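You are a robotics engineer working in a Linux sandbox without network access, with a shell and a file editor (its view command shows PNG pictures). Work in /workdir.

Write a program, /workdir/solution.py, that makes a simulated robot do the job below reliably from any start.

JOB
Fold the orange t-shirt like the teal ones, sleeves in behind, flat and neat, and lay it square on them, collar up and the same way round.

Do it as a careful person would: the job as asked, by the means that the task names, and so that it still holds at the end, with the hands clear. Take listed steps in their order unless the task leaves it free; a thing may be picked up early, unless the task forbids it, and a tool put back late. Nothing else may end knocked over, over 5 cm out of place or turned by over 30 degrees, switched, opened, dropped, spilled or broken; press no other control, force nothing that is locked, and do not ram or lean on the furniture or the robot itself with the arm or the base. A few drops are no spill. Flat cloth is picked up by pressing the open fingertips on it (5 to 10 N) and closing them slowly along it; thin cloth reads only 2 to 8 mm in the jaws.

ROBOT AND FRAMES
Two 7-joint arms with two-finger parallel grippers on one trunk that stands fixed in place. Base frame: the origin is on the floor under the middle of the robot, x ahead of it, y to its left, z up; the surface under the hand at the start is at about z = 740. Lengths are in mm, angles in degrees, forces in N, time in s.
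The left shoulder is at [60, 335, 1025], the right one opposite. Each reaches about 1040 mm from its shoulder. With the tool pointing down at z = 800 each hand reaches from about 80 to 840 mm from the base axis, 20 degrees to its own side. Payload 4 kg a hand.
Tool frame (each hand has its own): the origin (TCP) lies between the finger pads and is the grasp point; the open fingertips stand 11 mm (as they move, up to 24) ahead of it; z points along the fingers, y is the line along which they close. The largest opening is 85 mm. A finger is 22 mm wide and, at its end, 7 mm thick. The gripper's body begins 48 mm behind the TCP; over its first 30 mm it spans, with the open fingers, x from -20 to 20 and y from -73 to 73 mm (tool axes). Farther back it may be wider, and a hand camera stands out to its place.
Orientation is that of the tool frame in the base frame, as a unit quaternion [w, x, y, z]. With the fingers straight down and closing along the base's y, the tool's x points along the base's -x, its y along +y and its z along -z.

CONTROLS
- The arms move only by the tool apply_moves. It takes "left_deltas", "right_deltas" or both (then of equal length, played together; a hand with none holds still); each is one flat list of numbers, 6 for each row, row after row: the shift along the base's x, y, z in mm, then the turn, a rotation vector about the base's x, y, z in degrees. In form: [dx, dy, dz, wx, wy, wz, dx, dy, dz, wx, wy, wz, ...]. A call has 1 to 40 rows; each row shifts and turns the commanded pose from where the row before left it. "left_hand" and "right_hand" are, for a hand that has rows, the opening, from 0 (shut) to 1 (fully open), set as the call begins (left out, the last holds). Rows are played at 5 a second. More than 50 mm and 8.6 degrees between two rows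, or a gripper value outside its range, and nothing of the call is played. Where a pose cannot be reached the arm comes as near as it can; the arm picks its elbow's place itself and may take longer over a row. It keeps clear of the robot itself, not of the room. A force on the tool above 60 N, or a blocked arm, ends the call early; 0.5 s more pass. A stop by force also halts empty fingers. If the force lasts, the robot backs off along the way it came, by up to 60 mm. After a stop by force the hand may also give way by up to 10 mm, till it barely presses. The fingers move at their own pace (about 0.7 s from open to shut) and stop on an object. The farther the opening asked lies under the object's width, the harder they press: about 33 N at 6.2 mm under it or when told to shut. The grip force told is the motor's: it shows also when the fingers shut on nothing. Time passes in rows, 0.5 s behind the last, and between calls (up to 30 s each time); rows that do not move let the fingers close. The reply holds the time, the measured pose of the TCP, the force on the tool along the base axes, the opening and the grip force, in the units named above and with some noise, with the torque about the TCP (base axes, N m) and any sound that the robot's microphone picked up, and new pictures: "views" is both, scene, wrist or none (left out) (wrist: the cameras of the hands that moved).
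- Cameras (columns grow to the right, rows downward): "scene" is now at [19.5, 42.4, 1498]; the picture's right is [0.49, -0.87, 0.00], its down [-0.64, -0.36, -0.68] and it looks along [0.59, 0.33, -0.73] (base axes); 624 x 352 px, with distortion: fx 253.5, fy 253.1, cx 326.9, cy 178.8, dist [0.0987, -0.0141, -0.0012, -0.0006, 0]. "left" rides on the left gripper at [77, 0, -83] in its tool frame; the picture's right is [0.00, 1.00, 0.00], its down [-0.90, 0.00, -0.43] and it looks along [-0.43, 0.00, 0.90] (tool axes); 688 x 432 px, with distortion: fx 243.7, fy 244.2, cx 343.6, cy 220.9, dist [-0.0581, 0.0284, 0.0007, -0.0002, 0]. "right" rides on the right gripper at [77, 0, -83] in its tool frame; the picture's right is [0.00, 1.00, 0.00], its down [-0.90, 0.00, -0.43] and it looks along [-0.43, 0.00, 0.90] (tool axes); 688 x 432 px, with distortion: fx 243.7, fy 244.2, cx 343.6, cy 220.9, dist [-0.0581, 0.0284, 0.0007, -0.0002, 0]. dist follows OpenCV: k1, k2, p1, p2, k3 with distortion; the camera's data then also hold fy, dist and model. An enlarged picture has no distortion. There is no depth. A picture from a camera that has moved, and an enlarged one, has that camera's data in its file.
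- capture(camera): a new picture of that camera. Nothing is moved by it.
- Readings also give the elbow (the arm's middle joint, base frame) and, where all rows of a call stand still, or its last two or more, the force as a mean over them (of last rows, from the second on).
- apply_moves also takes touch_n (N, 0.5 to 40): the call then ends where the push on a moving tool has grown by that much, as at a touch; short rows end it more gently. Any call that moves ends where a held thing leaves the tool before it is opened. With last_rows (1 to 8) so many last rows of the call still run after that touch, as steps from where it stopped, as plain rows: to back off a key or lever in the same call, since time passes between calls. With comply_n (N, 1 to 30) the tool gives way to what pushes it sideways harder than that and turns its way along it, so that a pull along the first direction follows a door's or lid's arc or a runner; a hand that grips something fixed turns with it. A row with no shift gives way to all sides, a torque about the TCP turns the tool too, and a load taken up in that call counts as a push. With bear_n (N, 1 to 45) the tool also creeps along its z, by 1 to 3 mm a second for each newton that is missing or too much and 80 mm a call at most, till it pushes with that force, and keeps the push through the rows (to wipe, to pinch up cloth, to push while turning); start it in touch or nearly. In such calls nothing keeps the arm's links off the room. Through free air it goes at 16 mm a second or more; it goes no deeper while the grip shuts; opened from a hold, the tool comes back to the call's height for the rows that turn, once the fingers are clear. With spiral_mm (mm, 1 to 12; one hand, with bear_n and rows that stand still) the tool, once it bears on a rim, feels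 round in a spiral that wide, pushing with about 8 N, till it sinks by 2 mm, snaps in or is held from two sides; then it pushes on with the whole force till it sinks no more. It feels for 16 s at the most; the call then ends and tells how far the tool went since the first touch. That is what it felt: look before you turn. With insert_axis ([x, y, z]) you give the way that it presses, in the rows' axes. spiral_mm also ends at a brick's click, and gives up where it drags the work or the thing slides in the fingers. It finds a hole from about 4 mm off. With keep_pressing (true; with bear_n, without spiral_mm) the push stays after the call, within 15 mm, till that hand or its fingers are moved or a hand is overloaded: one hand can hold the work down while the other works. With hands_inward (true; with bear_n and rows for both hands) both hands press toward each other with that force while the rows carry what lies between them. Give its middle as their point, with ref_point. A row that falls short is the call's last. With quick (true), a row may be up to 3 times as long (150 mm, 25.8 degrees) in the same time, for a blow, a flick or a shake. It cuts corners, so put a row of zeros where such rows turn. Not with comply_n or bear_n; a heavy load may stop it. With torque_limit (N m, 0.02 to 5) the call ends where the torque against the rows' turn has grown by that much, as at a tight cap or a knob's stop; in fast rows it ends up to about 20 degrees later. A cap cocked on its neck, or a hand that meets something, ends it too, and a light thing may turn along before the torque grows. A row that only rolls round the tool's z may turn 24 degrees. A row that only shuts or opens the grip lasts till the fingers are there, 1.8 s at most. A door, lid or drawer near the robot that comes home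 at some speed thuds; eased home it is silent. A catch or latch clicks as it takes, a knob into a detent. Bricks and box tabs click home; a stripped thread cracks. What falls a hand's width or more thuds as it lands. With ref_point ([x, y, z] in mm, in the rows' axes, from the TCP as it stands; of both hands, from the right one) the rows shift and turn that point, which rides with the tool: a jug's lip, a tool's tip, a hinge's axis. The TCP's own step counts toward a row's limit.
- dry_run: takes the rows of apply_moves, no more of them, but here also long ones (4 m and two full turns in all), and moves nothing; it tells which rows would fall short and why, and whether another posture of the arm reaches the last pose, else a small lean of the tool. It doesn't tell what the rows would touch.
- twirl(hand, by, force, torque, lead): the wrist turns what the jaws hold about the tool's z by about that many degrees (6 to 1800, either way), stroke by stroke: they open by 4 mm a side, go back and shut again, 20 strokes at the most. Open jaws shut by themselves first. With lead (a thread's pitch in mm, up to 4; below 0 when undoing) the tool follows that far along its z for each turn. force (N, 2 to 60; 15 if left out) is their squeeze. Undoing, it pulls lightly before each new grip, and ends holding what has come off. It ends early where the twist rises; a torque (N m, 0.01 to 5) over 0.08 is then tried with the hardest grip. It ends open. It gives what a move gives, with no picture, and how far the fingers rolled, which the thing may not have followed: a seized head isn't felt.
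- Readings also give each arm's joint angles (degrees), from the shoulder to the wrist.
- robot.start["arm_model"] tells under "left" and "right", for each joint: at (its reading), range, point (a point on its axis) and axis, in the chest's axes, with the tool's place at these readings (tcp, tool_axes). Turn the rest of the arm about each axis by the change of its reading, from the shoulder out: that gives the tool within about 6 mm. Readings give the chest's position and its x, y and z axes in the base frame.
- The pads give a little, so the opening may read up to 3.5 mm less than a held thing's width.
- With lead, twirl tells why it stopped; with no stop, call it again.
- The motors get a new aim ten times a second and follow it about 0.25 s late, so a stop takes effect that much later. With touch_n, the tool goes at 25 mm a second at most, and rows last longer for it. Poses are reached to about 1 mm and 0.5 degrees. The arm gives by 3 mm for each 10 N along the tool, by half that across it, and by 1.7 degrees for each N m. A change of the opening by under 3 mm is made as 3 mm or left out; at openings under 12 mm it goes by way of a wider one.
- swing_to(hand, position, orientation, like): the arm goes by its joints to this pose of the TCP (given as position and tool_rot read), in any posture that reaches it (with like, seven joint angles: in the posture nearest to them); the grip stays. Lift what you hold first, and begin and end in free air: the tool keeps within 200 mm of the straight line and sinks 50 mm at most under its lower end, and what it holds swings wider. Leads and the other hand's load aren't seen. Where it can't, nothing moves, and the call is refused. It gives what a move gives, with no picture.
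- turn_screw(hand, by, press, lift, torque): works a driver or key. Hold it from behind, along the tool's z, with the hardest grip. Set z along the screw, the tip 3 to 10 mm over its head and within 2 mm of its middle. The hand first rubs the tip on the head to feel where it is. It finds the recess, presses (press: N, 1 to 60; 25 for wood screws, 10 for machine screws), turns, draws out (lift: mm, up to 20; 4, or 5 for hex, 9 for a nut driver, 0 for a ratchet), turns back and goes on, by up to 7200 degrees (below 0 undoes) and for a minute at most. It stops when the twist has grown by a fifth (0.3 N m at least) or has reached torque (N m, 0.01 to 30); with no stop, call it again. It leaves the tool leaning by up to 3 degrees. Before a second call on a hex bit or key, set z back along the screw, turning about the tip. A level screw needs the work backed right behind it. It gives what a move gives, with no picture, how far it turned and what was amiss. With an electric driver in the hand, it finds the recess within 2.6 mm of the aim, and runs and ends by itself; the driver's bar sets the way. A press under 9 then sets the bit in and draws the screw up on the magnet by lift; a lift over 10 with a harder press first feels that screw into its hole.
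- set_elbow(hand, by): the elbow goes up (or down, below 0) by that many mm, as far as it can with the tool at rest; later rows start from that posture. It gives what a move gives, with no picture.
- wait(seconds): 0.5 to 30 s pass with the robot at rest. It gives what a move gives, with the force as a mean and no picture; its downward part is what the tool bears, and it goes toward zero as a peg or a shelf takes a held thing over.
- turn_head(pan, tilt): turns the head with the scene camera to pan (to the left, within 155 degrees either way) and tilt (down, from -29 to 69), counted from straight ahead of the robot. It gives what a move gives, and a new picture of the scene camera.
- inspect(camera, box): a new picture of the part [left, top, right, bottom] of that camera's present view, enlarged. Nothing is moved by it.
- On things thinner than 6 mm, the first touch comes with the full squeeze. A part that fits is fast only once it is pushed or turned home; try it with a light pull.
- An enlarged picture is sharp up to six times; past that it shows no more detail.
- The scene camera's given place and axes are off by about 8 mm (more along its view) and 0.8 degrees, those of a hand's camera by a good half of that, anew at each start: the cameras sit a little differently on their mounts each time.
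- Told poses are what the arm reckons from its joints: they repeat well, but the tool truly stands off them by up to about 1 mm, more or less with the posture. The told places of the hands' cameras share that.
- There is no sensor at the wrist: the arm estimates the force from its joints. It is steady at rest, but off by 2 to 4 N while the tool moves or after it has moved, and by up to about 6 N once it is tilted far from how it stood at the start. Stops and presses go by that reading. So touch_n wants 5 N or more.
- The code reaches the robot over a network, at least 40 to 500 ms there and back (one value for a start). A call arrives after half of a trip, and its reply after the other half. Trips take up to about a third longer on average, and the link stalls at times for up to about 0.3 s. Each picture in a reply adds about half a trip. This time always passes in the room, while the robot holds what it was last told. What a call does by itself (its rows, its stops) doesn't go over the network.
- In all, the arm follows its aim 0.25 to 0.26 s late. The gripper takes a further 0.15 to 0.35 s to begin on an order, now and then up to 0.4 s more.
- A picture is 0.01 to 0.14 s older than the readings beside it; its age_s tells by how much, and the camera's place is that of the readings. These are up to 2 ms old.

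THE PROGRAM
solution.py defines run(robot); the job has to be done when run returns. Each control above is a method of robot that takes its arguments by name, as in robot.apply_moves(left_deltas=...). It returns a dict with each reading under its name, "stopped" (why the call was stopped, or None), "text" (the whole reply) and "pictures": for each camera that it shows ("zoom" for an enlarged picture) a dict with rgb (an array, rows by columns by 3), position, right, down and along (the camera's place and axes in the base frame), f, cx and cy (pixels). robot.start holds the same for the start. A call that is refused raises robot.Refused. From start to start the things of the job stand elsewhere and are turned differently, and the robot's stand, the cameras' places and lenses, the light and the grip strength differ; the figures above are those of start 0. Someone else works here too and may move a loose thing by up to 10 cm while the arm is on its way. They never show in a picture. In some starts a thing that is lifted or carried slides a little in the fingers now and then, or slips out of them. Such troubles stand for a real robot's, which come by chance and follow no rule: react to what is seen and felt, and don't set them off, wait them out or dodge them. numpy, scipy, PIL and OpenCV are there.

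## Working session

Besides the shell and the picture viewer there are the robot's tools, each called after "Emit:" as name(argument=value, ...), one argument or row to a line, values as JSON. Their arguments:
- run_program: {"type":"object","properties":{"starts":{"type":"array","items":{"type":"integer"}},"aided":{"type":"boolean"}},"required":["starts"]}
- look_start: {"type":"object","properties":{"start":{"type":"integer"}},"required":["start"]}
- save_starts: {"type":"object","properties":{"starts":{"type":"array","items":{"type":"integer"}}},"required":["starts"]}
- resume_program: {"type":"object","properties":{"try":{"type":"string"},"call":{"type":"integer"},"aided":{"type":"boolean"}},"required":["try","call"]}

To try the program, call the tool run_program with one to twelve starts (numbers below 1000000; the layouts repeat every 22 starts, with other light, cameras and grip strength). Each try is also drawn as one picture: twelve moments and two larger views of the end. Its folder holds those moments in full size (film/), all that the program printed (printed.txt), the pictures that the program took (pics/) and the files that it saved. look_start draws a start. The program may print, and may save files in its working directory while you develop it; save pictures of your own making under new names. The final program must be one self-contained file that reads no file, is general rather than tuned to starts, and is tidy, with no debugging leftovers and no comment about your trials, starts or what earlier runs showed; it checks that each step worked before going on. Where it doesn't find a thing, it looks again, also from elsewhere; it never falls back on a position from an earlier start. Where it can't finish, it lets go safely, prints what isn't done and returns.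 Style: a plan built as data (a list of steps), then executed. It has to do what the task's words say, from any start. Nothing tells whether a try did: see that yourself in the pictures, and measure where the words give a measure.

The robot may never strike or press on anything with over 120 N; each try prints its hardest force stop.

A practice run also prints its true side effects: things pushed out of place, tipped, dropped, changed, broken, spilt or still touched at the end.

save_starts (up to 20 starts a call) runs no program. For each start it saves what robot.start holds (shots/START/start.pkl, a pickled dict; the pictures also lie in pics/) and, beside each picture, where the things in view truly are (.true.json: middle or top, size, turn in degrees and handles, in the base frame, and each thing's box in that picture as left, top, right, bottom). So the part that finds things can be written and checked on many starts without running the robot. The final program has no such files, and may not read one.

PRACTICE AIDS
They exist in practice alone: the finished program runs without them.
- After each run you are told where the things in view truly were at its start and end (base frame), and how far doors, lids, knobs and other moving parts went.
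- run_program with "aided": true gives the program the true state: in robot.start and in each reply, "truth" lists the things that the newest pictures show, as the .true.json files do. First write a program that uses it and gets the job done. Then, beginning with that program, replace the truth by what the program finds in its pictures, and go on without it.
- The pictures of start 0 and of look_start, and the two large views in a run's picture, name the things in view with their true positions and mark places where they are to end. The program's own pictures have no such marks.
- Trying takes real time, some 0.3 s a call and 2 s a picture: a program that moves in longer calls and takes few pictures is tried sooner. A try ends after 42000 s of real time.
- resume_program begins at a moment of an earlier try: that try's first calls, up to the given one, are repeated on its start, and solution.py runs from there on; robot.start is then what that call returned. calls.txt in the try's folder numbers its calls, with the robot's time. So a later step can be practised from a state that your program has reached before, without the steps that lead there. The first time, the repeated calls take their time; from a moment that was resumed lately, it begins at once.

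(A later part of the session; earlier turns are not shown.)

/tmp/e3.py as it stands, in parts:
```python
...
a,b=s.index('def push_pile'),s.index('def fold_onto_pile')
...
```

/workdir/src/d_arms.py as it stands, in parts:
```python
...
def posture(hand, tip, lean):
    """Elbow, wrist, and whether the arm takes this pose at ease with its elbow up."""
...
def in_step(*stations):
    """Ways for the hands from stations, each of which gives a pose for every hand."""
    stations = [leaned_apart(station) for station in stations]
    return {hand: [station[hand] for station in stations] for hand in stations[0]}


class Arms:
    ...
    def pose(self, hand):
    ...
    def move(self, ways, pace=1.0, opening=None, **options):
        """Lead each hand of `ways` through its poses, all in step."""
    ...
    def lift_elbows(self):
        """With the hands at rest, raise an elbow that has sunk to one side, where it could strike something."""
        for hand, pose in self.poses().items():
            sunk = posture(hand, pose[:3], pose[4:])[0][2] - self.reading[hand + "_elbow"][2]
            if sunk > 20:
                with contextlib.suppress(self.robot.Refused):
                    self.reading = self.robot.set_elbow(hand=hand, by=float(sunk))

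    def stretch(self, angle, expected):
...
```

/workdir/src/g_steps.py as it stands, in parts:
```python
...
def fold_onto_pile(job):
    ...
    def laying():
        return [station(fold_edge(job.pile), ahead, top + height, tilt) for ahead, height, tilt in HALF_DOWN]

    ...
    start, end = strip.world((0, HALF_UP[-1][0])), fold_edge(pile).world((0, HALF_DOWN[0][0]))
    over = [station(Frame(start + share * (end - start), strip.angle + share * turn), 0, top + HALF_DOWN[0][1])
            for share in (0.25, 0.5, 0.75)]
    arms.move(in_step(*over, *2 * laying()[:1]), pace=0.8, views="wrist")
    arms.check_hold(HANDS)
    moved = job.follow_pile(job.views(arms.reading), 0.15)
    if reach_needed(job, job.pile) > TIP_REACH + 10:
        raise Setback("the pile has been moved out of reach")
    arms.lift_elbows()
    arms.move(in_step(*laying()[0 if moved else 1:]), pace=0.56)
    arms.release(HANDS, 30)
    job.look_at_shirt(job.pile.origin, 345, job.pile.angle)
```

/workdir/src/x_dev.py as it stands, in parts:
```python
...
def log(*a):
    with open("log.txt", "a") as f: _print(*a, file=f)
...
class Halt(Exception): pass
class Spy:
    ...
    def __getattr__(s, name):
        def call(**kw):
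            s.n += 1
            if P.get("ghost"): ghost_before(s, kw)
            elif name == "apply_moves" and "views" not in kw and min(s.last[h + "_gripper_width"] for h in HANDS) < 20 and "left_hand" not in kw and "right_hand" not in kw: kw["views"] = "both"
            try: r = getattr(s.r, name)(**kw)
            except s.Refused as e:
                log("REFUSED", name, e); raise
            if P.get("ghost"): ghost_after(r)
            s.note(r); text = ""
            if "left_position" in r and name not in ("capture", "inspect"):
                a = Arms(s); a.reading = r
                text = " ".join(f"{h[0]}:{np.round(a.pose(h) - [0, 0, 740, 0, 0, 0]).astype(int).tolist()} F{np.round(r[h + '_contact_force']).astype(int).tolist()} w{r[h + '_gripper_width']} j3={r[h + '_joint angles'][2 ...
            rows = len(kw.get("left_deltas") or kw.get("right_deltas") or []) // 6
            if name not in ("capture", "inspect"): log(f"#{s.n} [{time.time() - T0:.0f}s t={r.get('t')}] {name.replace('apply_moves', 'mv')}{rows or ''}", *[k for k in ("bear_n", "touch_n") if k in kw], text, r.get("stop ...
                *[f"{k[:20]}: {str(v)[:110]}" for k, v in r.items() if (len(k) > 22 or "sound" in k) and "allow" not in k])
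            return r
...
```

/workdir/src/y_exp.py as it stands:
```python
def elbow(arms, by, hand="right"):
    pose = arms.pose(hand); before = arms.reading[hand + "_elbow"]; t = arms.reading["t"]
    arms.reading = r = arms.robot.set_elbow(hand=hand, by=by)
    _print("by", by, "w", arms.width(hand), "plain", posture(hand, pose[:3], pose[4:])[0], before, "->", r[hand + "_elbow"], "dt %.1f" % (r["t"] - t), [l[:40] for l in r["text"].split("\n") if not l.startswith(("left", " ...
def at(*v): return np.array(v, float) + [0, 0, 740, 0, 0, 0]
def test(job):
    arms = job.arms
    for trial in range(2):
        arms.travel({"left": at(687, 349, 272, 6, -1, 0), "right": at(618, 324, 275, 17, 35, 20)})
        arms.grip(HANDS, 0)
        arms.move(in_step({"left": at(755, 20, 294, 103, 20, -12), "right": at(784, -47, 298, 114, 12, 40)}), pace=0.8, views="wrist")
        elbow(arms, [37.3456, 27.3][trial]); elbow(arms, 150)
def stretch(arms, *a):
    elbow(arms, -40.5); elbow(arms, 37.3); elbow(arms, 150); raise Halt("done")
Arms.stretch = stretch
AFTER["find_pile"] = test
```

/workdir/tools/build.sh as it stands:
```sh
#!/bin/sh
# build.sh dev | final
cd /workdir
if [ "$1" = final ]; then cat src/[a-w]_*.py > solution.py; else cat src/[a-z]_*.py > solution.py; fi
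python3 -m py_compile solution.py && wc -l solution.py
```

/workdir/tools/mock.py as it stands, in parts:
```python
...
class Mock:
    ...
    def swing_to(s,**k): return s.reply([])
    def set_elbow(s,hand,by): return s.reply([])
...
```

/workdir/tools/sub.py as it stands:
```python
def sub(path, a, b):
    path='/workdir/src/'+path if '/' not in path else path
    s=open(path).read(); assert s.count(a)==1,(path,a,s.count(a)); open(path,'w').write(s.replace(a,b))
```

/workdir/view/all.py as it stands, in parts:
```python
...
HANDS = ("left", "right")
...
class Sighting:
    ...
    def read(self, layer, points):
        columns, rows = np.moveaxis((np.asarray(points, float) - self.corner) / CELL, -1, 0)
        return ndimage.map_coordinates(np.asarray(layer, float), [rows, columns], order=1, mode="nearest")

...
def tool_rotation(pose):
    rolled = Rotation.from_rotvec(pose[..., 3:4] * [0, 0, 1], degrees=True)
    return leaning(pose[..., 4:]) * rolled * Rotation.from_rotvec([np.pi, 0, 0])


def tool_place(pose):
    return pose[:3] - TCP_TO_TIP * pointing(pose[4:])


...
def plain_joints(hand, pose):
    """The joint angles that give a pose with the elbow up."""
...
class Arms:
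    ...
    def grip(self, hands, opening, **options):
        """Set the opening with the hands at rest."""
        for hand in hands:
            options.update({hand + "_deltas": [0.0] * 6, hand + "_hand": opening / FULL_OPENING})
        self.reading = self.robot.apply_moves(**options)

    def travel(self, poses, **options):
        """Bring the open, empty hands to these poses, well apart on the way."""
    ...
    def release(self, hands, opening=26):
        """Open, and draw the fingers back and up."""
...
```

```bash
cd /workdir; grep -n "fold_onto_pile" -A22 runs/021_start88/log.txt | cut -c1-330 | head -50; echo; cat runs/023_start0/printed.txt | cut -c1-330; cat runs/022_start0/printed.txt | cut -c1-330
```

```text
110:== fold_onto_pile
111-#89 [2641s t=207.6] mv5 l:[380,350,300,3,0,0] F[1,0,-1] w84.7 j3=-42 e-17 r:[594,-94,329,24,0,0] F[0,1,-2] w84.7 j3=-9 e-19 
112-#90 [2644s t=208.5] mv2 l:[381,350,300,3,0,0] F[1,0,-1] w84.7 j3=-42 e-18 r:[594,-97,331,24,0,0] F[-1,0,-1] w84.7 j3=-9 e-18 
113-LOOK 7 teal [633.3 -77. ] 37852.0 1267 [{'name': 'folded teal t-shirt', 'centre': [637.0, -76.0, 771.0], 'size': [189.0, 229.0, 21.0], 'yaw': -66.0, 'tilt': 0, 'foot_top_z': [761.0, 782.0]}, {'name': 'folded teal t-shirt', 'centre': [644.0, -69.0, 750.0], 'size': [189.0, 229.0, 21.0], 'yaw': -68.0, 'tilt': 0, 'foot_top_z': [
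114-#93 [2656s t=211.8] mv8 l:[793,377,125,6,14,0] F[2,2,0] w84.7 j3=-33 e-72 r:[515,296,125,16,36,18] F[-1,0,0] w84.7 j3=27 e71 
115-#94 [2662s t=214.2] swing_to l:[793,377,124,6,14,0] F[-2,1,-1] w84.7 j3=0 e-4 
116-#95 [2670s t=216.9] swing_to r:[516,296,125,16,36,18] F[1,1,0] w84.7 j3=2 e1 
117-#96 [2676s t=218.8] mv3 l:[691,347,72,6,-8,-1] F[0,0,-2] w84.7 j3=0 e-3 r:[619,327,77,16,36,18] F[1,2,1] w84.7 j3=-4 e-14 
118-drift orange [-4.  0.] 0.0
119-#97 [2712s t=221.0] mv3 l:[690,347,8,5,-8,-1] F[1,0,-1] w50.0 j3=0 e-3 r:[620,325,13,16,35,10] F[0,1,0] w50.0 j3=-5 e-14 
120-#98 [2741s t=222.0] mv2 bear_n l:[690,346,3,5,-8,-1] F[0,0,5] w50.4 j3=0 e-4 r:[624,327,7,16,35,10] F[-1,0,4] w50.0 j3=-5 e-13 
121-#99 [2842s t=224.2] mv1 bear_n l:[692,346,6,5,-7,-1] F[2,0,9] w8.0 j3=0 e-4 r:[631,329,10,16,35,10] F[0,0,9] w7.3 j3=-5 e-13 
122-#100 [2942s t=226.9] mv10 l:[687,349,272,6,-1,0] F[-1,1,-1] w7.7 j3=1 e-2 r:[618,324,275,17,35,20] F[2,1,-1] w6.6 j3=-11 e-22 
123-#101 [3113s t=232.0] mv21 l:[755,20,294,103,20,-12] F[-1,1,-1] w7.3 j3=14 e17 r:[784,-47,298,114,12,40] F[1,0,2] w6.3 j3=-58 e-72 
124-drift teal [0. 0.] 0.0
125-#102 [3215s t=234.8] set_elbow r:[784,-46,298,114,12,40] F[1,0,2] w6.3 j3=-58 e-72 
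126-#103 [3370s t=238.4] mv17 l:[570,-63,109,104,15,-1] F[-1,0,-1] w7.3 j3=20 e49 r:[603,-127,115,115,-2,39] F[0,1,1] w5.9 j3=-61 e-184 stopped in row 15 (right hand): the arm was blocked (upper arm on something outside); the commanded pose is now the measured one the right upper arm :  stopped in row 15 (r: the arm was blocked 
127-#104 [3475s t=241.0] mv9 l:[612,-43,159,104,10,-4] F[0,0,-2] w7.3 j3=16 e35 r:[644,-110,163,115,-7,36] F[0,1,-1] w5.9 j3=-59 e-141  the right upper arm : 
128-PRINT   Setback: a move ended early (stopped in row 15 (right hand): the arm was blocked (upper arm on something outside); the commanded pose is now the measured one)
129-#105 [3525s t=242.5] mv1 l:[612,-43,159,104,10,-4] F[0,1,-2] w39.9 j3=16 e35 
130-#106 [3754s t=251.6] mv40 l:[380,883,300,192,0,4] F[1,1,-1] w39.9 j3=44 e54 r:[681,413,540,142,42,62] F[2,2,1] w5.9 j3=-49 e-14  right hand out of re: row 36 (row 36: joint 4 at its end (1 is at the shoulder); short by 33.0 mm and 3.0 degrees)
131-#107 [3857s t=256.6] mv16 l:[379,883,300,192,0,4] F[2,2,0] w39.9 j3=44 e54 r:[451,15,79,138,3,2] F[0,-2,-1] w5.2 j3=-43 e-133 
132-#108 [3879s t=257.6] mv1 r:[451,16,110,138,3,2] F[0,0,-2] w5.2 j3=-46 e-134 

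by 37.3456 w 0.0 plain [ 409.7 -293.6 1255.8] [433.9, -365.0, 1214.9] -> [417.0, -330.2, 1246.9] dt 2.5 []
by 150 w 0.0 plain [ 409.8 -293.5 1255.6] [417.0, -330.2, 1246.9] -> [413.0, -312.9, 1253.0] dt 1.4 ['right hand out of reach, approached as f']
by 27.3 w 0.0 plain [ 409.3 -296.  1256.8] [434.0, -368.8, 1214.1] -> [422.1, -349.1, 1237.9] dt 2.0 []
by 150 w 0.0 plain [ 410.1 -295.8 1255.5] [422.1, -349.1, 1237.9] -> [412.9, -317.9, 1252.9] dt 1.8 ['right hand out of reach, approached as f']
by -40.5 w 2.6 plain [ 207.1  -86.2 1331.1] [232.0, -101.1, 1332.8] -> [296.0, -111.0, 1295.0] dt 2.7 []
by 37.3 w 2.6 plain [ 206.9  -87.  1331.9] [296.0, -111.0, 1295.0] -> [248.0, -107.2, 1328.1] dt 2.2 []
by 150 w 2.6 plain [ 206.2  -87.9 1332.9] [248.0, -107.2, 1328.1] -> [232.2, -101.2, 1333.1] dt 1.3 ['right hand out of reach, approached as f']
t 101.4 real 444 open Halt('done')
by 35 plain [ 408.8 -295.9 1257.5] [433.0, -369.1, 1215.9] -> [419.0, -341.8, 1244.0] [-0.8, 59.0, -33.5, 27.5, -7.6, 75.8, 102.3] None []
by 80 plain [ 409.2 -295.6 1256.9] [419.0, -341.8, 1244.0] -> [417.0, -337.0, 1247.0] [-0.1, 58.6, -29.6, 27.6, -11.3, 76.0, 103.3] None ['right hand out of reach, approached as far as the arm can: row 1']
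by 250 plain [ 408.6 -295.3 1257.7] [417.0, -337.0, 1247.0] -> [413.9, -325.0, 1252.1] [1.7, 57.6, -19.9, 27.8, -20.5, 76.7, 105.7] None ['right hand out of reach, approached as far as the arm can: row 1']
by 60 plain [ 389.6 -319.8 1286.4] [394.1, -374.2, 1276.9] -> [391.9, -348.1, 1283.0] [-2.1, 52.3, -9.7, 59.5, -29.8, 75.5, 120.2] None ['right hand out of reach, approached as far as the arm can: row 1']
by 200 plain [ 390.6 -319.6 1285.2] [391.9, -348.1, 1283.0] -> [391.9, -348.1, 1283.0] [-2.1, 52.3, -9.8, 59.5, -29.7, 75.5, 120.2] None ['right hand out of reach, approached as far as the arm can: row 1']
by 40 plain [ 372.1 -313.2 1306.7] [406.2, -426.8, 1244.0] -> [389.1, -396.1, 1278.9] [-10.2, 53.5, -44.4, 43.4, -4.2, 79.9, 98.1] None []
by 150 plain [ 372.  -313.2 1306.9] [389.1, -396.1, 1278.9] -> [373.2, -330.0, 1306.1] [0.9, 48.2, -7.2, 44.4, -34.8, 84.4, 110.7] None ['right hand out of reach, approached as far as the arm can: row 1']
by 60 plain [ 388.1 -320.  1288.4] [389.0, -340.1, 1286.9] -> [389.0, -340.1, 1286.9] [-0.7, 51.6, -6.5, 60.4, -32.3, 75.5, 121.9] None ['right hand out of reach, approached as far as the arm can: row 1']
by 200 plain [ 388.4 -319.6 1287.9] [389.0, -340.1, 1286.9] -> [389.0, -340.1, 1286.9] [-0.7, 51.6, -6.5, 60.4, -32.3, 75.5, 121.9] None ['right hand out of reach, approached as far as the arm can: row 1']
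t 62.0 real 91
```

```bash
cd /workdir; grep -h "set_elbow" runs/021_start*/log.txt | cut -c1-300; grep -n "set_elbow" runs/021_start88/calls.txt | cut -c1-400
```

```text
#102 [3215s t=234.8] set_elbow r:[784,-46,298,114,12,40] F[1,0,2] w6.3 j3=-58 e-72 
102:102 234.8 s set_elbow
```

```bash
cd /workdir; cat tools/sub.py; python3 - <<'E'
exec(open('/workdir/tools/sub.py').read())
sub('d_arms.py','''            sunk = posture(hand, pose[:3], pose[4:])[0][2] - self.reading[hand + "_elbow"][2]
            if sunk > 20:
                with contextlib.suppress(self.robot.Refused):
                    self.reading = self.robot.set_elbow(hand=hand, by=float(sunk))
''','''            if posture(hand, pose[:3], pose[4:])[0][2] - self.reading[hand + "_elbow"][2] > 20:
                with contextlib.suppress(self.robot.Refused):
                    self.reading = self.robot.set_elbow(hand=hand, by=150)
''')
sub('g_steps.py','''    arms.lift_elbows()
    arms.move(in_step(*laying()[0 if moved else 1:]), pace=0.56)
''','''    for stations in (laying()[0 if moved else 1:3], laying()[3:]):
        arms.lift_elbows()
        arms.move(in_step(*stations), pace=0.56)
''')
sub('x_dev.py','''and "allow" not in k])''','''and ("allow" not in k or name == "set_elbow")])
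            if name == "set_elbow": log("TEXT", [l for l in r["text"].split("\\n") if not l.startswith(("left_", "right_", "chest", "head", "t:"))])''')
E
echo 'P.update(cap=420, ghost=1)' > src/y_exp.py; sh tools/build.sh
```

```text
def sub(path, a, b):
    path='/workdir/src/'+path if '/' not in path else path
    s=open(path).read(); assert s.count(a)==1,(path,a,s.count(a)); open(path,'w').write(s.replace(a,b))
1697 solution.py
```

Emit:
run_program(
  starts=[88,0,22],
  aided=true,
)

```text
start 88: the program ran to its end; ended at 441 s after 203 calls; force stops 0; side effects: none; picture: runs/024_start88/film.png
truly, at the start (base frame, mm): orange t-shirt middle [577.0, 426.0, 775.0], its own corners (two of the hem, then the upper outer ends) [[574.0, 380.0, 743.0], [588.0, 419.0, 741.0], [656.0, 458.0, 741.0], [472.0, 425.0, 741.0]], the middle of its top edge [572.0, 481.0, 746.0], 21% lying open; folded teal t-shirt middle [637.0, -76.0, 771.0], turned -66.0 degrees; folded teal t-shirt middle [644.0, -69.0, 750.0], turned -68.0 degrees
truly, at the end (base frame, mm): orange t-shirt middle [577.0, 426.0, 775.0], its own corners (two of the hem, then the upper outer ends) [[574.0, 380.0, 743.0], [588.0, 419.0, 741.0], [656.0, 458.0, 741.0], [472.0, 425.0, 741.0]], the middle of its top edge [572.0, 481.0, 746.0], 21% lying open
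t 440.7 real 1045 open hem first !(the hands would meet) ?shirt first !(the hands would meet) ?shirt first !(the hands would meet) ?shirt first !(the hands would meet) ?shirt shake shake shake shake shake shake Halt('time cap')

start 0: the program ran to its end; ended at 433 s after 190 calls; force stops 0; side effects: none; picture: runs/024_start0/film.png
truly, at the start (base frame, mm): orange t-shirt middle [577.0, 426.0, 775.0], its own corners (two of the hem, then the upper outer ends) [[574.0, 380.0, 743.0], [588.0, 419.0, 741.0], [656.0, 458.0, 741.0], [472.0, 425.0, 741.0]], the middle of its top edge [572.0, 481.0, 746.0], 21% lying open; folded teal t-shirt middle [637.0, -76.0, 771.0], turned -66.0 degrees; folded teal t-shirt middle [644.0, -69.0, 750.0], turned -68.0 degrees
truly, at the end (base frame, mm): orange t-shirt middle [577.0, 426.0, 775.0], its own corners (two of the hem, then the upper outer ends) [[574.0, 380.0, 743.0], [588.0, 419.0, 741.0], [656.0, 458.0, 741.0], [472.0, 425.0, 741.0]], the middle of its top edge [572.0, 481.0, 746.0], 21% lying open
t 431.8 real 990 open hem first !(the hands would meet) ?shirt first !(the hands would meet) ?shirt first !(the hands would meet) ?shirt first !(the hands would meet) ?shirt shake shake shake shake shake Halt('time cap')

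start 22: the program ran to its end; ended at 446 s after 188 calls; force stops 0; side effects: none; picture: runs/024_start22/film.png
truly, at the start (base frame, mm): orange t-shirt middle [577.0, 427.0, 775.0], its own corners (two of the hem, then the upper outer ends) [[574.0, 381.0, 743.0], [588.0, 420.0, 741.0], [656.0, 459.0, 741.0], [472.0, 426.0, 741.0]], the middle of its top edge [572.0, 482.0, 746.0], 21% lying open; folded teal t-shirt middle [637.0, -75.0, 771.0], turned -66.0 degrees; folded teal t-shirt middle [644.0, -69.0, 750.0], turned -68.0 degrees
truly, at the end (base frame, mm): orange t-shirt middle [577.0, 427.0, 775.0], its own corners (two of the hem, then the upper outer ends) [[574.0, 381.0, 743.0], [588.0, 420.0, 741.0], [656.0, 459.0, 741.0], [472.0, 426.0, 741.0]], the middle of its top edge [572.0, 482.0, 746.0], 21% lying open
t 444.8 real 1009 open hem first !(the hands would meet) ?shirt first !(the hands would meet) ?shirt first !(the hands would meet) ?shirt first !(the hands would meet) ?shirt shake shake shake shake shake Halt('time cap')
```

```bash
cd /workdir; grep -n "fold_first_side" -A16 runs/024_start88/log.txt | cut -c1-250 | head -22; echo; grep -n "fold_first_side" -A18 runs/021_start88/log.txt | cut -c1-250 | head -24
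```

```text
70:== fold_first_side
71-site [723. 356.] -165.0 105.0 90 50.7
72-#56 [313s t=128.4] mv11 l:[777,169,126,-15,27,-13] F[-1,1,-1] w85.0 j3=-10 e-33 r:[394,275,125,-15,-8,20] F[0,-1,-2] w84.7 j3=-33 e-86 
73-#57 [319s t=131.6] swing_to r:[393,275,125,-15,-8,20] F[-2,0,-1] w84.7 j3=-0 e-6 
74-#58 [323s t=133.3] mv2 l:[778,172,90,-15,27,-13] F[-2,1,0] w85.0 j3=-11 e-35 r:[393,276,91,-15,-8,16] F[-1,0,-2] w84.7 j3=1 e-1 
75-drift orange [0. 0.] 0.0
76-PRINT   Setback: the hands would meet
77-PRINT Step: find the orange shirt
78-== find_shirt
79-#59 [326s t=134.8] turn_head  
80-#60 [335s t=138.5] mv14 l:[476,380,436,0,16,0] F[0,1,-1] w85.0 j3=-4 e-2 r:[476,-380,437,0,15,0] F[-1,0,-1] w84.7 j3=1 e-1 
81-#61 [338s t=139.5] mv2 l:[476,379,437,0,15,0] F[-1,1,-1] w85.0 j3=-4 e-3 r:[476,-380,437,0,15,0] F[2,-1,-1] w84.7 j3=1 e-0 
82-#62 [341s t=141.2] mv3 l:[538,268,438,-7,4,0] F[0,2,0] w85.0 j3=-10 e-17 r:[380,-350,300,-2,0,0] F[1,1,-3] w84.7 j3=-2 e-1 
83-#63 [342s t=142.2] mv2 l:[539,269,439,-7,4,0] F[1,1,0] w85.0 j3=-10 e-16 r:[381,-351,300,-3,0,0] F[0,0,0] w84.7 j3=-2 e-1 
84-#65 [345s t=143.4] mv2 l:[497,308,485,-3,8,0] F[0,2,-1] w85.0 j3=-8 e-12 r:[380,-350,300,-3,0,0] F[0,0,-1] w84.7 j3=-2 e-1 
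85-#66 [347s t=144.4] mv2 l:[498,308,485,-3,8,0] F[-2,3,0] w85.0 j3=-8 e-12 r:[380,-349,300,-3,0,0] F[0,0,-2] w84.7 j3=-2 e-1 
86-#68 [350s t=145.9] mv3 l:[421,309,519,-3,16,0] F[3,1,-1] w85.0 j3=-8 e2 r:[380,-350,301,-3,0,0] F[-2,0,-2] w84.7 j3=-2 e-1 
--
92:== fold_first_side
93-site [723. 355.] -165.0 105.0 90 51.3
94-#73 [450s t=176.5] mv11 l:[780,170,125,-15,27,-13] F[-1,1,0] w85.0 j3=-13 e-41 r:[394,276,125,-15,-8,20] F[0,-2,1] w84.7 j3=-28 e-74 
95-#74 [456s t=179.3] swing_to r:[394,276,124,-15,-8,20] F[-1,2,-3] w84.7 j3=-1 e-6 

71:== fold_first_side
72-site [722. 359.] -165.0 105.0 90 50.4
73-#57 [1730s t=140.6] mv12 l:[772,170,125,-17,27,-14] F[-2,1,0] w84.7 j3=-17 e-51 r:[396,281,126,-23,-4,20] F[2,-2,-1] w85.0 j3=-32 e-85 
74-#58 [1736s t=143.8] swing_to r:[396,281,126,-23,-4,19] F[0,0,0] w85.0 j3=-0 e-6 
75-#59 [1741s t=145.5] mv2 l:[772,170,75,-17,27,-14] F[1,1,-2] w84.7 j3=-15 e-50 r:[395,281,71,-23,-4,16] F[1,2,0] w85.0 j3=1 e-3 
76-drift orange [-4.  0.] 0.0
77-#60 [1762s t=147.8] mv3 l:[772,171,8,-17,27,-8] F[0,2,2] w37.1 j3=-6 e-26 r:[395,282,5,-23,-8,3] F[-1,0,-1] w38.5 j3=5 e4 
78-#61 [1783s t=148.8] mv2 bear_n l:[774,171,7,-17,27,-8] F[-2,3,4] w37.1 j3=-6 e-25 r:[395,283,2,-23,-7,3] F[-1,-3,6] w38.8 j3=5 e3 
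79-#62 [1845s t=151.3] mv1 bear_n l:[776,169,8,-16,27,-8] F[-2,0,7] w3.5 j3=-6 e-25 r:[395,284,4,-23,-7,3] F[1,0,6] w3.8 j3=5 e3 
80-#63 [1935s t=154.4] mv12 l:[576,392,342,49,18,21] F[0,0,-1] w3.1 j3=21 e28 r:[320,83,339,44,-6,-6] F[1,2,-2] w3.8 j3=-10 e-22 
81-#64 [1999s t=156.9] mv9 l:[264,443,351,105,-7,27] F[6,1,-2] w3.1 j3=17 e-23 r:[368,60,347,99,1,-8] F[0,2,-1] w3.5 j3=-20 e-39 
82-#65 [2089s t=160.6] mv14 l:[671,552,12,104,-17,24] F[1,0,1] w3.1 j3=26 e37 r:[773,166,12,99,24,16] F[0,3,0] w3.5 j3=-14 e-26 
83-#66 [2118s t=161.9] mv1 l:[670,552,12,105,-17,25] F[1,1,-1] w25.9 j3=26 e37 r:[774,165,13,99,24,16] F[1,2,0] w25.5 j3=-14 e-27 
84-#67 [2135s t=163.1] mv2 l:[680,540,87,104,-12,24] F[0,-2,-2] w25.9 j3=26 e42 r:[761,157,87,99,24,16] F[1,1,-1] w25.5 j3=-14 e-30 
85-#68 [2143s t=167.4] mv12 l:[509,311,427,15,4,0] F[0,0,-2] w85.0 j3=-15 e-22 r:[380,-350,299,-3,0,0] F[0,1,-2] w84.7 j3=38 e8 
86-#69 [2147s t=169.2] mv2 l:[507,309,431,15,4,0] F[0,2,-3] w85.0 j3=-15 e-22 r:[380,-349,300,-3,0,0] F[0,1,-2] w84.7 j3=38 e6 
87-LOOK 5 orange [619.3 317. ] 112972.0 881 {'name': 'orange t-shirt', 'centre': [635.0, 311.0, 746.0], 'corners': [[455.0, 494.0, 743.0], [466.0, 153.0, 744.0], [784.0, 156.0, 761.0], [674.0, 564.0, 750.0]], 'top_z': 767.0, 'own_corners': [[626.0, 5
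88-drift teal [0. 0.] 0
89-CHECK 330.0 11 881 [ 10.2 298.6]
```

```bash
cd /workdir; cat > src/y_exp.py <<'E'
def at(*v): return np.array(v, float) + [0, 0, 740, 0, 0, 0]
def swing(arms, hand):
    pose = arms.pose(hand); x, y, z, w = tool_rotation(pose).as_quat()
    arms.reading = arms.robot.swing_to(hand=hand, position=tool_place(pose).tolist(), orientation=[w, x, y, z], like=plain_joints(hand, pose).tolist())
def test(job):
    arms = job.arms
    for trial in range(2):
        arms.travel({"left": at(793, 377, 165, 6, 14, 0), "right": at(515, 296, 165, 16, 36, 18)})
        swing(arms, "left"); swing(arms, "right")
        arms.move(in_step({"left": at(687, 349, 272, 6, -1, 0), "right": at(618, 324, 275, 17, 35, 20)}))
        arms.grip(HANDS, 0)
        arms.move(in_step({"left": at(755, 20, 294, 103, 20, -12), "right": at(784, -47, 298, 114, 12, 40)}), pace=0.8)
        if trial == 0: arms.lift_elbows()
        arms.move(in_step({"left": at(633, -34, 185, 104, 10, -4), "right": at(664, -101, 189, 115, -7, 36)}), pace=0.56)
        arms.lift_elbows()
        arms.move(in_step({"left": at(570, -63, 109, 104, 15, -1), "right": at(603, -127, 115, 115, -2, 39)}, {"left": at(542, -76, 85, 104, 18, -1), "right": at(575, -140, 85, 115, 2, 39)}), pace=0.56)
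        arms.release(HANDS)
    raise Halt("done")
AFTER["find_pile"] = test
E
sh tools/build.sh
```

```text
1715 solution.py
```

Emit:
run_program(
  starts=[88],
  aided=true,
)

```text
start 88: the program ran to its end; ended at 299 s after 129 calls; force stops 0; side effects: none; picture: runs/025_start88/film.png
truly, at the start (base frame, mm): orange t-shirt middle [577.0, 426.0, 775.0], its own corners (two of the hem, then the upper outer ends) [[574.0, 380.0, 743.0], [588.0, 419.0, 741.0], [656.0, 458.0, 741.0], [472.0, 425.0, 741.0]], the middle of its top edge [572.0, 481.0, 746.0], 21% lying open; folded teal t-shirt middle [637.0, -76.0, 771.0], turned -66.0 degrees; folded teal t-shirt middle [644.0, -69.0, 750.0], turned -68.0 degrees
truly, at the end (base frame, mm): orange t-shirt middle [625.0, -80.0, 797.0], its own corners (two of the hem, then the upper outer ends) [[679.0, -18.0, 787.0], [726.0, -80.0, 789.0], [653.0, -41.0, 804.0], [639.0, -56.0, 794.0]], the middle of its top edge [731.0, -40.0, 783.0], 28% lying open
t 299.2 real 2112 open hem first second onto_pile
```

```bash
cd /workdir; ls runs | tail -6; ls runs/025_start88; tail -22 solution.py | cut -c1-200; echo ----; cat src/y_exp.py | head -5; echo ----; grep -n "==\|VARIANT\|set_elbow\|TEXT\|Setback\|Trace" runs/025_start88/log.txt | cut -c1-400
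```

```text
022_start0
023_start0
024_start0
024_start22
024_start88
025_start88
calls.txt
film
film.png
log.txt
look01.pkl
look02.pkl
look03.pkl
look04.pkl
look05.pkl
look06.pkl
look07.pkl
look08.pkl
pics
printed.txt
solution.py
    _print("t", robot.last["t"], "real", int(time.time() - T0), *TRACE[2:])
PILES = [(637,-76),(373,-551),(393,-397),(614,-637),(443,-260),(563,-445),(539,-402),(573,-489),(568,-392),(610,-425),(457,-376),(569,-14),(504,-421),(368,-247),(399,-553),(521,-217),(500,-735),(398,-
VARIANTS = {}
def at(*v): return np.array(v, float) + [0, 0, 740, 0, 0, 0]
def swing(arms, hand):
    pose = arms.pose(hand); x, y, z, w = tool_rotation(pose).as_quat()
    arms.reading = arms.robot.swing_to(hand=hand, position=tool_place(pose).tolist(), orientation=[w, x, y, z], like=plain_joints(hand, pose).tolist())
def test(job):
    arms = job.arms
    for trial in range(2):
        arms.travel({"left": at(793, 377, 165, 6, 14, 0), "right": at(515, 296, 165, 16, 36, 18)})
        swing(arms, "left"); swing(arms, "right")
        arms.move(in_step({"left": at(687, 349, 272, 6, -1, 0), "right": at(618, 324, 275, 17, 35, 20)}))
        arms.grip(HANDS, 0)
        arms.move(in_step({"left": at(755, 20, 294, 103, 20, -12), "right": at(784, -47, 298, 114, 12, 40)}), pace=0.8)
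        if trial == 0: arms.lift_elbows()
        arms.move(in_step({"left": at(633, -34, 185, 104, 10, -4), "right": at(664, -101, 189, 115, -7, 36)}), pace=0.56)
        arms.lift_elbows()
        arms.move(in_step({"left": at(570, -63, 109, 104, 15, -1), "right": at(603, -127, 115, 115, -2, 39)}, {"left": at(542, -76, 85, 104, 18, -1), "right": at(575, -140, 85, 115, 2, 39)}), pace=0.5
        arms.release(HANDS)
    raise Halt("done")
AFTER["find_pile"] = test
----
def at(*v): return np.array(v, float) + [0, 0, 740, 0, 0, 0]
def swing(arms, hand):
    pose = arms.pose(hand); x, y, z, w = tool_rotation(pose).as_quat()
    arms.reading = arms.robot.swing_to(hand=hand, position=tool_place(pose).tolist(), orientation=[w, x, y, z], like=plain_joints(hand, pose).tolist())
def test(job):
----
2:== find_pile
16:VARIANT 0 {}
25:#24 [96s t=47.4] set_elbow r:[784,-47,298,114,12,40] F[0,0,1] w0.0 j3=-66 e-76  right hand out of re: row 1
26:TEXT ['right hand out of reach, approached as far as the arm can: row 1']
28:#26 [106s t=52.9] set_elbow r:[664,-101,189,115,-7,36] F[0,1,0] w0.0 j3=-64 e-130  right hand out of re: row 1
29:TEXT ['right hand out of reach, approached as far as the arm can: row 1']
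32:PRINT   Setback: a move ended early (stopped in row 7 (right hand): the arm was blocked (upper arm on something outside); the commanded pose is now the measured one)
36:== find_shirt
46:== open_out
68:== lay_by_hem
90:== fold_first_side
111:== fold_second_side
129:== fold_onto_pile
145:#119 [1923s t=281.0] set_elbow r:[785,-46,297,115,12,40] F[1,0,0] w5.6 j3=-2 e-7  right hand out of re: row 1 hardest press of bas: 59 N
146:TEXT ['right hand out of reach, approached as far as the arm can: row 1', 'hardest press of base, trunk or arm so far: 59 N', 'stops so far: 1']
```

```bash
cd /workdir; grep -n "fold_onto_pile" -A32 runs/025_start88/log.txt | cut -c1-300; cat runs/025_start88/printed.txt | cut -c1-200
```

```text
129:== fold_onto_pile
130-#105 [1560s t=246.8] mv5 l:[380,350,300,2,0,0] F[1,1,-2] w85.0 j3=-43 e-17 r:[593,-95,330,25,0,0] F[-1,0,-2] w85.0 j3=40 e59  hardest press of bas: 59 N
131-#106 [1568s t=250.2] swing_to r:[593,-95,331,25,0,0] F[1,1,0] w85.0 j3=0 e-3  hardest press of bas: 59 N
132-#107 [1569s t=251.2] mv2 l:[380,350,300,3,0,0] F[0,1,-1] w85.0 j3=-43 e-18 r:[593,-95,330,25,0,0] F[0,1,-1] w85.0 j3=0 e-3  hardest press of bas: 59 N
133-LOOK 7 teal [633.2 -76.8] 37908.0 1260 [{'name': 'folded teal t-shirt', 'centre': [637.0, -76.0, 771.0], 'size': [189.0, 229.0, 21.0], 'yaw': -66.0, 'tilt': 0, 'foot_top_z': [761.0, 782.0]}, {'name': 'folded teal t-shirt', 'centre': [644.0, -69.0, 750.0], 'size': [189.0, 229.0, 21.0], 'yaw': -68
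134-#110 [1578s t=255.4] mv8 l:[791,377,126,5,14,-6] F[-1,2,-1] w85.0 j3=-36 e-76 r:[513,299,125,15,39,17] F[3,0,0] w85.0 j3=36 e99  hardest press of bas: 59 N
135-#111 [1583s t=258.7] swing_to l:[792,377,126,5,14,-6] F[0,0,-3] w85.0 j3=-1 e-5  hardest press of bas: 59 N
136-#112 [1590s t=262.8] swing_to r:[513,298,125,15,39,17] F[1,0,-1] w85.0 j3=2 e-1  hardest press of bas: 59 N
137-#113 [1594s t=264.4] mv3 l:[687,349,71,5,-4,0] F[2,0,-1] w85.0 j3=4 e5 r:[615,329,77,16,39,11] F[0,0,0] w85.0 j3=-5 e-15  hardest press of bas: 59 N
138-drift orange [-4.  0.] 0.0
139-#114 [1605s t=266.1] mv3 l:[688,348,7,5,-4,-1] F[0,1,0] w50.4 j3=3 e4 r:[615,328,13,16,38,11] F[0,-1,0] w50.4 j3=-3 e-11  hardest press of bas: 59 N
140-#115 [1622s t=267.0] mv2 bear_n l:[688,348,2,5,-4,0] F[0,0,4] w50.8 j3=3 e4 r:[619,330,9,15,38,11] F[-1,1,3] w50.4 j3=-3 e-12  hardest press of bas: 59 N
141-#116 [1684s t=269.8] mv1 bear_n l:[690,349,5,5,-3,0] F[1,-1,7] w6.3 j3=3 e5 r:[625,333,11,15,39,11] F[1,0,10] w6.3 j3=-3 e-10  hardest press of bas: 59 N
142-#117 [1748s t=272.4] mv10 l:[684,347,273,4,-1,-6] F[1,1,-1] w5.9 j3=1 e-2 r:[614,326,277,16,43,21] F[2,1,-1] w5.9 j3=-7 e-19  hardest press of bas: 59 N
143-#118 [1854s t=277.5] mv21 l:[754,21,293,104,20,-8] F[2,2,-1] w5.9 j3=18 e21 r:[785,-47,296,114,12,40] F[1,2,-1] w5.9 j3=-66 e-74  hardest press of bas: 59 N
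144-drift teal [0. 0.] 0.0
145-#119 [1923s t=281.0] set_elbow r:[785,-46,297,115,12,40] F[1,0,0] w5.6 j3=-2 e-7  right hand out of re: row 1 hardest press of bas: 59 N
146-TEXT ['right hand out of reach, approached as far as the arm can: row 1', 'hardest press of base, trunk or arm so far: 59 N', 'stops so far: 1']
147-#120 [1974s t=283.4] mv9 l:[631,-34,181,104,6,-1] F[0,2,0] w5.9 j3=18 e32 r:[662,-103,187,115,-12,39] F[0,0,1] w5.6 j3=-5 e-13  hardest press of bas: 59 N
148-#121 [2053s t=286.4] mv8 l:[541,-76,58,104,19,5] F[0,0,-1] w5.9 j3=27 e76 r:[573,-143,61,115,2,45] F[-2,-2,2] w5.6 j3=-13 e-49  hardest press of bas: 59 N
149-#122 [2084s t=287.9] mv1 l:[541,-76,58,104,19,5] F[0,0,-2] w30.1 j3=27 e76 r:[573,-144,61,115,2,45] F[0,-2,1] w29.7 j3=-13 e-49  hardest press of bas: 59 N
150-#123 [2097s t=289.0] mv2 l:[531,-78,134,104,19,5] F[1,0,0] w30.1 j3=29 e73 r:[572,-164,132,115,1,44] F[1,-2,-1] w29.7 j3=-11 e-37  hardest press of bas: 59 N
151-#124 [2103s t=293.3] mv13 l:[379,350,300,2,0,0] F[-2,0,0] w84.7 j3=4 e1 r:[595,-96,344,24,0,0] F[2,0,-1] w85.0 j3=27 e37  hardest press of bas: 59 N
152-#125 [2104s t=294.3] mv2 l:[381,350,299,3,0,0] F[0,-1,0] w84.7 j3=4 e1 r:[595,-93,345,25,0,0] F[0,1,-1] w85.0 j3=27 e35  hardest press of bas: 59 N
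153-LOOK 8 orange [635.5 -77.9] 40436.0 1051 {'name': 'orange t-shirt', 'centre': [625.0, -80.0, 797.0], 'corners': [[513.0, -43.0, 812.0], [577.0, -195.0, 800.0], [759.0, -131.0, 786.0], [657.0, 50.0, 780.0]], 'top_z': 831.0, 'own_corners': [[679.0, -18.0, 787.0], [726.0, -80.0, 789.0], [653.0, -41
154-#128 [2110s t=297.4] mv5 l:[476,381,437,0,15,0] F[-1,1,-1] w84.7 j3=6 e1 r:[476,-379,436,0,15,0] F[1,0,-2] w85.0 j3=36 e12  hardest press of bas: 59 N
155-#129 [2112s t=299.2] mv2 l:[475,379,438,0,15,0] F[0,1,-1] w84.7 j3=6 e1 r:[475,-381,439,0,15,0] F[1,0,-1] w85.0 j3=36 e12  hardest press of bas: 59 N
156-PRINT Done: the shirt lies folded on the pile.
t 299.2 real 2112 open hem first second onto_pile
```

```bash
cd /workdir; sed -n 17,34p runs/025_start88/log.txt | cut -c1-260
cat > src/y_exp.py <<'E'
def at(*v): return np.array(v, float) + [0, 0, 740, 0, 0, 0]
def J(arms, tag): log("J", tag, arms.reading["t"], arms.reading["right_joint angles"], arms.reading["right_elbow"], arms.pose("right"))
def swing(arms, hand, share=1):
    pose = arms.pose(hand); x, y, z, w = tool_rotation(pose).as_quat(); now = np.array(arms.reading[hand + "_joint angles"])
    like = now + share * (plain_joints(hand, pose) - now); log("like", like)
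    arms.reading = arms.robot.swing_to(hand=hand, position=tool_place(pose).tolist(), orientation=[w, x, y, z], like=like.tolist())
def elbow(arms, by):
    arms.reading = arms.robot.set_elbow(hand="right", by=by); J(arms, f"by {by}")
def test(job):
    arms = job.arms
    try:
      for trial in range(5):
        log("TRIAL", trial)
        arms.travel({"left": at(793, 377, 165, 6, 14, 0), "right": at(515, 296, 165, 16, 36, 18)})
        swing(arms, "left"); swing(arms, "right")
        a = {"left": at(687, 349, 272, 6, -1, 0), "right": at(618, 324, 275, 17, 35, 20)}; b = {"left": at(755, 20, 294, 103, 20, -12), "right": at(784, -47, 298, 114, 12, 40)}
        arms.move(in_step(a))
        arms.grip(HANDS, 0)
        if trial == 2:
            for s in (0.33, 0.66):
                arms.move(in_step({h: a[h] + s * (b[h] - a[h]) for h in HANDS}), pace=0.8); J(arms, s); elbow(arms, 150)
        arms.move(in_step(b), pace=0.8); J(arms, "far")
        if trial == 0:
            for by in (150, 150, 20, 40, 150): elbow(arms, by)
        if trial == 1:
            for share in (1 / 3, 1 / 2, 1): swing(arms, "right", share); J(arms, "swing")
        if trial == 2: elbow(arms, 150)
        if trial == 3:
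            for by in (-8, 150, 150): elbow(arms, by)
        if trial == 4:
            for by in (10, 10, 10, 150): elbow(arms, by)
    finally: raise Halt("done")
AFTER["find_pile"] = test
E
sh tools/build.sh
```

```text
#16 [68s t=29.2] mv7 l:[793,377,168,6,14,0] F[2,1,-1] w85.0 j3=2 e0 r:[514,296,165,16,36,18] F[2,2,1] w85.0 j3=46 e118 
#17 [73s t=33.1] swing_to r:[515,296,166,16,36,18] F[1,2,0] w85.0 j3=1 e-1 
#18 [75s t=34.9] mv2 l:[793,377,163,6,14,0] F[1,2,0] w85.0 j3=2 e-1 r:[515,296,164,16,36,18] F[1,1,1] w85.0 j3=2 e1 
#19 [77s t=35.7] swing_to l:[793,377,163,6,14,0] F[1,2,0] w85.0 j3=2 e-1 
#20 [78s t=36.5] swing_to r:[515,296,164,16,36,18] F[1,1,1] w85.0 j3=2 e1 
#21 [80s t=37.9] mv4 l:[687,349,272,6,-1,0] F[1,0,-2] w85.0 j3=3 e0 r:[618,324,273,17,35,20] F[2,0,-2] w85.0 j3=-10 e-19 
#22 [82s t=39.6] mv1 l:[687,349,272,6,-1,0] F[0,0,-1] w0.0 j3=3 e0 r:[618,324,275,17,35,20] F[2,0,1] w0.0 j3=-9 e-20 
#23 [92s t=44.0] mv18 l:[755,20,293,103,20,-12] F[-2,0,1] w0.0 j3=17 e22 r:[784,-47,298,114,12,40] F[2,-1,2] w0.0 j3=-68 e-78 
#24 [96s t=47.4] set_elbow r:[784,-47,298,114,12,40] F[0,0,1] w0.0 j3=-66 e-76  right hand out of re: row 1
TEXT ['right hand out of reach, approached as far as the arm can: row 1']
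#25 [101s t=49.4] mv7 l:[633,-34,186,104,11,-4] F[-1,2,0] w0.0 j3=19 e39 r:[664,-101,189,115,-7,36] F[2,-1,1] w0.0 j3=-65 e-132 
#26 [106s t=52.9] set_elbow r:[664,-101,189,115,-7,36] F[0,1,0] w0.0 j3=-64 e-130  right hand out of re: row 1
TEXT ['right hand out of reach, approached as far as the arm can: row 1']
#27 [110s t=54.7] mv7 l:[566,-64,106,104,15,-1] F[0,0,-4] w0.0 j3=23 e59 r:[594,-109,114,117,-3,39] F[1,0,1] w0.0 j3=-66 e-196 stopped in row 7 (right hand): the arm was blocked (upper arm on something outside); the commanded pose is now the measured one the r
#28 [116s t=57.2] mv9 l:[606,-46,153,104,12,-2] F[1,2,-3] w0.0 j3=21 e48 r:[632,-96,158,117,-6,37] F[-1,0,-1] w0.0 j3=-65 e-162  the right upper arm :  hardest press of bas: 59 N
PRINT   Setback: a move ended early (stopped in row 7 (right hand): the arm was blocked (upper arm on something outside); the commanded pose is now the measured one)
#29 [120s t=58.7] mv1 l:[606,-46,153,104,12,-2] F[1,2,-3] w30.1 j3=21 e48 r:[632,-96,159,117,-6,37] F[-1,0,0] w30.1 j3=-65 e-162  hardest press of bas: 59 N
#30 [122s t=60.0] mv3 l:[600,-45,230,104,12,-3] F[-1,1,-1] w30.1 j3=22 e44 r:[635,-115,230,117,-6,37] F[1,-1,-2] w30.1 j3=-67 e-149  hardest press of bas: 59 N
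1729 solution.py
```

Emit:
run_program(
  starts=[88,0,22],
  aided=true,
)

```text
start 88: the program ran to its end; ended at 175 s after 75 calls; force stops 0; side effects: none; picture: runs/026_start88/film.png
truly, at the start (base frame, mm): orange t-shirt middle [577.0, 426.0, 775.0], its own corners (two of the hem, then the upper outer ends) [[574.0, 380.0, 743.0], [588.0, 419.0, 741.0], [656.0, 458.0, 741.0], [472.0, 425.0, 741.0]], the middle of its top edge [572.0, 481.0, 746.0], 21% lying open; folded teal t-shirt middle [637.0, -76.0, 771.0], turned -66.0 degrees; folded teal t-shirt middle [644.0, -69.0, 750.0], turned -68.0 degrees
truly, at the end (base frame, mm): orange t-shirt middle [577.0, 426.0, 775.0], its own corners (two of the hem, then the upper outer ends) [[574.0, 380.0, 743.0], [588.0, 419.0, 741.0], [656.0, 458.0, 741.0], [472.0, 425.0, 741.0]], the middle of its top edge [572.0, 481.0, 746.0], 21% lying open; folded teal t-shirt middle [637.0, -76.0, 771.0], turned -66.0 degrees; folded teal t-shirt middle [644.0, -69.0, 750.0], turned -68.0 degrees
t 174.5 real 288

start 0: the program ran to its end; ended at 182 s after 75 calls; force stops 0; side effects: none; picture: runs/026_start0/film.png
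truly, at the start (base frame, mm): orange t-shirt middle [577.0, 426.0, 775.0], its own corners (two of the hem, then the upper outer ends) [[574.0, 380.0, 743.0], [588.0, 419.0, 741.0], [656.0, 458.0, 741.0], [472.0, 425.0, 741.0]], the middle of its top edge [572.0, 481.0, 746.0], 21% lying open; folded teal t-shirt middle [637.0, -76.0, 771.0], turned -66.0 degrees; folded teal t-shirt middle [644.0, -69.0, 750.0], turned -68.0 degrees
truly, at the end (base frame, mm): orange t-shirt middle [577.0, 426.0, 775.0], its own corners (two of the hem, then the upper outer ends) [[574.0, 380.0, 743.0], [588.0, 419.0, 741.0], [656.0, 458.0, 741.0], [472.0, 425.0, 741.0]], the middle of its top edge [572.0, 481.0, 746.0], 21% lying open; folded teal t-shirt middle [637.0, -76.0, 771.0], turned -66.0 degrees; folded teal t-shirt middle [644.0, -69.0, 750.0], turned -68.0 degrees
t 182.4 real 303

start 22: the program ran to its end; ended at 187 s after 75 calls; force stops 0; side effects: none; picture: runs/026_start22/film.png
truly, at the start (base frame, mm): orange t-shirt middle [577.0, 427.0, 775.0], its own corners (two of the hem, then the upper outer ends) [[574.0, 381.0, 743.0], [588.0, 420.0, 741.0], [656.0, 459.0, 741.0], [472.0, 426.0, 741.0]], the middle of its top edge [572.0, 482.0, 746.0], 21% lying open; folded teal t-shirt middle [637.0, -75.0, 771.0], turned -66.0 degrees; folded teal t-shirt middle [644.0, -69.0, 750.0], turned -68.0 degrees
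truly, at the end (base frame, mm): orange t-shirt middle [577.0, 427.0, 775.0], its own corners (two of the hem, then the upper outer ends) [[574.0, 381.0, 743.0], [588.0, 420.0, 741.0], [656.0, 459.0, 741.0], [472.0, 426.0, 741.0]], the middle of its top edge [572.0, 482.0, 746.0], 21% lying open; folded teal t-shirt middle [637.0, -75.0, 771.0], turned -66.0 degrees; folded teal t-shirt middle [644.0, -69.0, 750.0], turned -68.0 degrees
t 186.8 real 303
```

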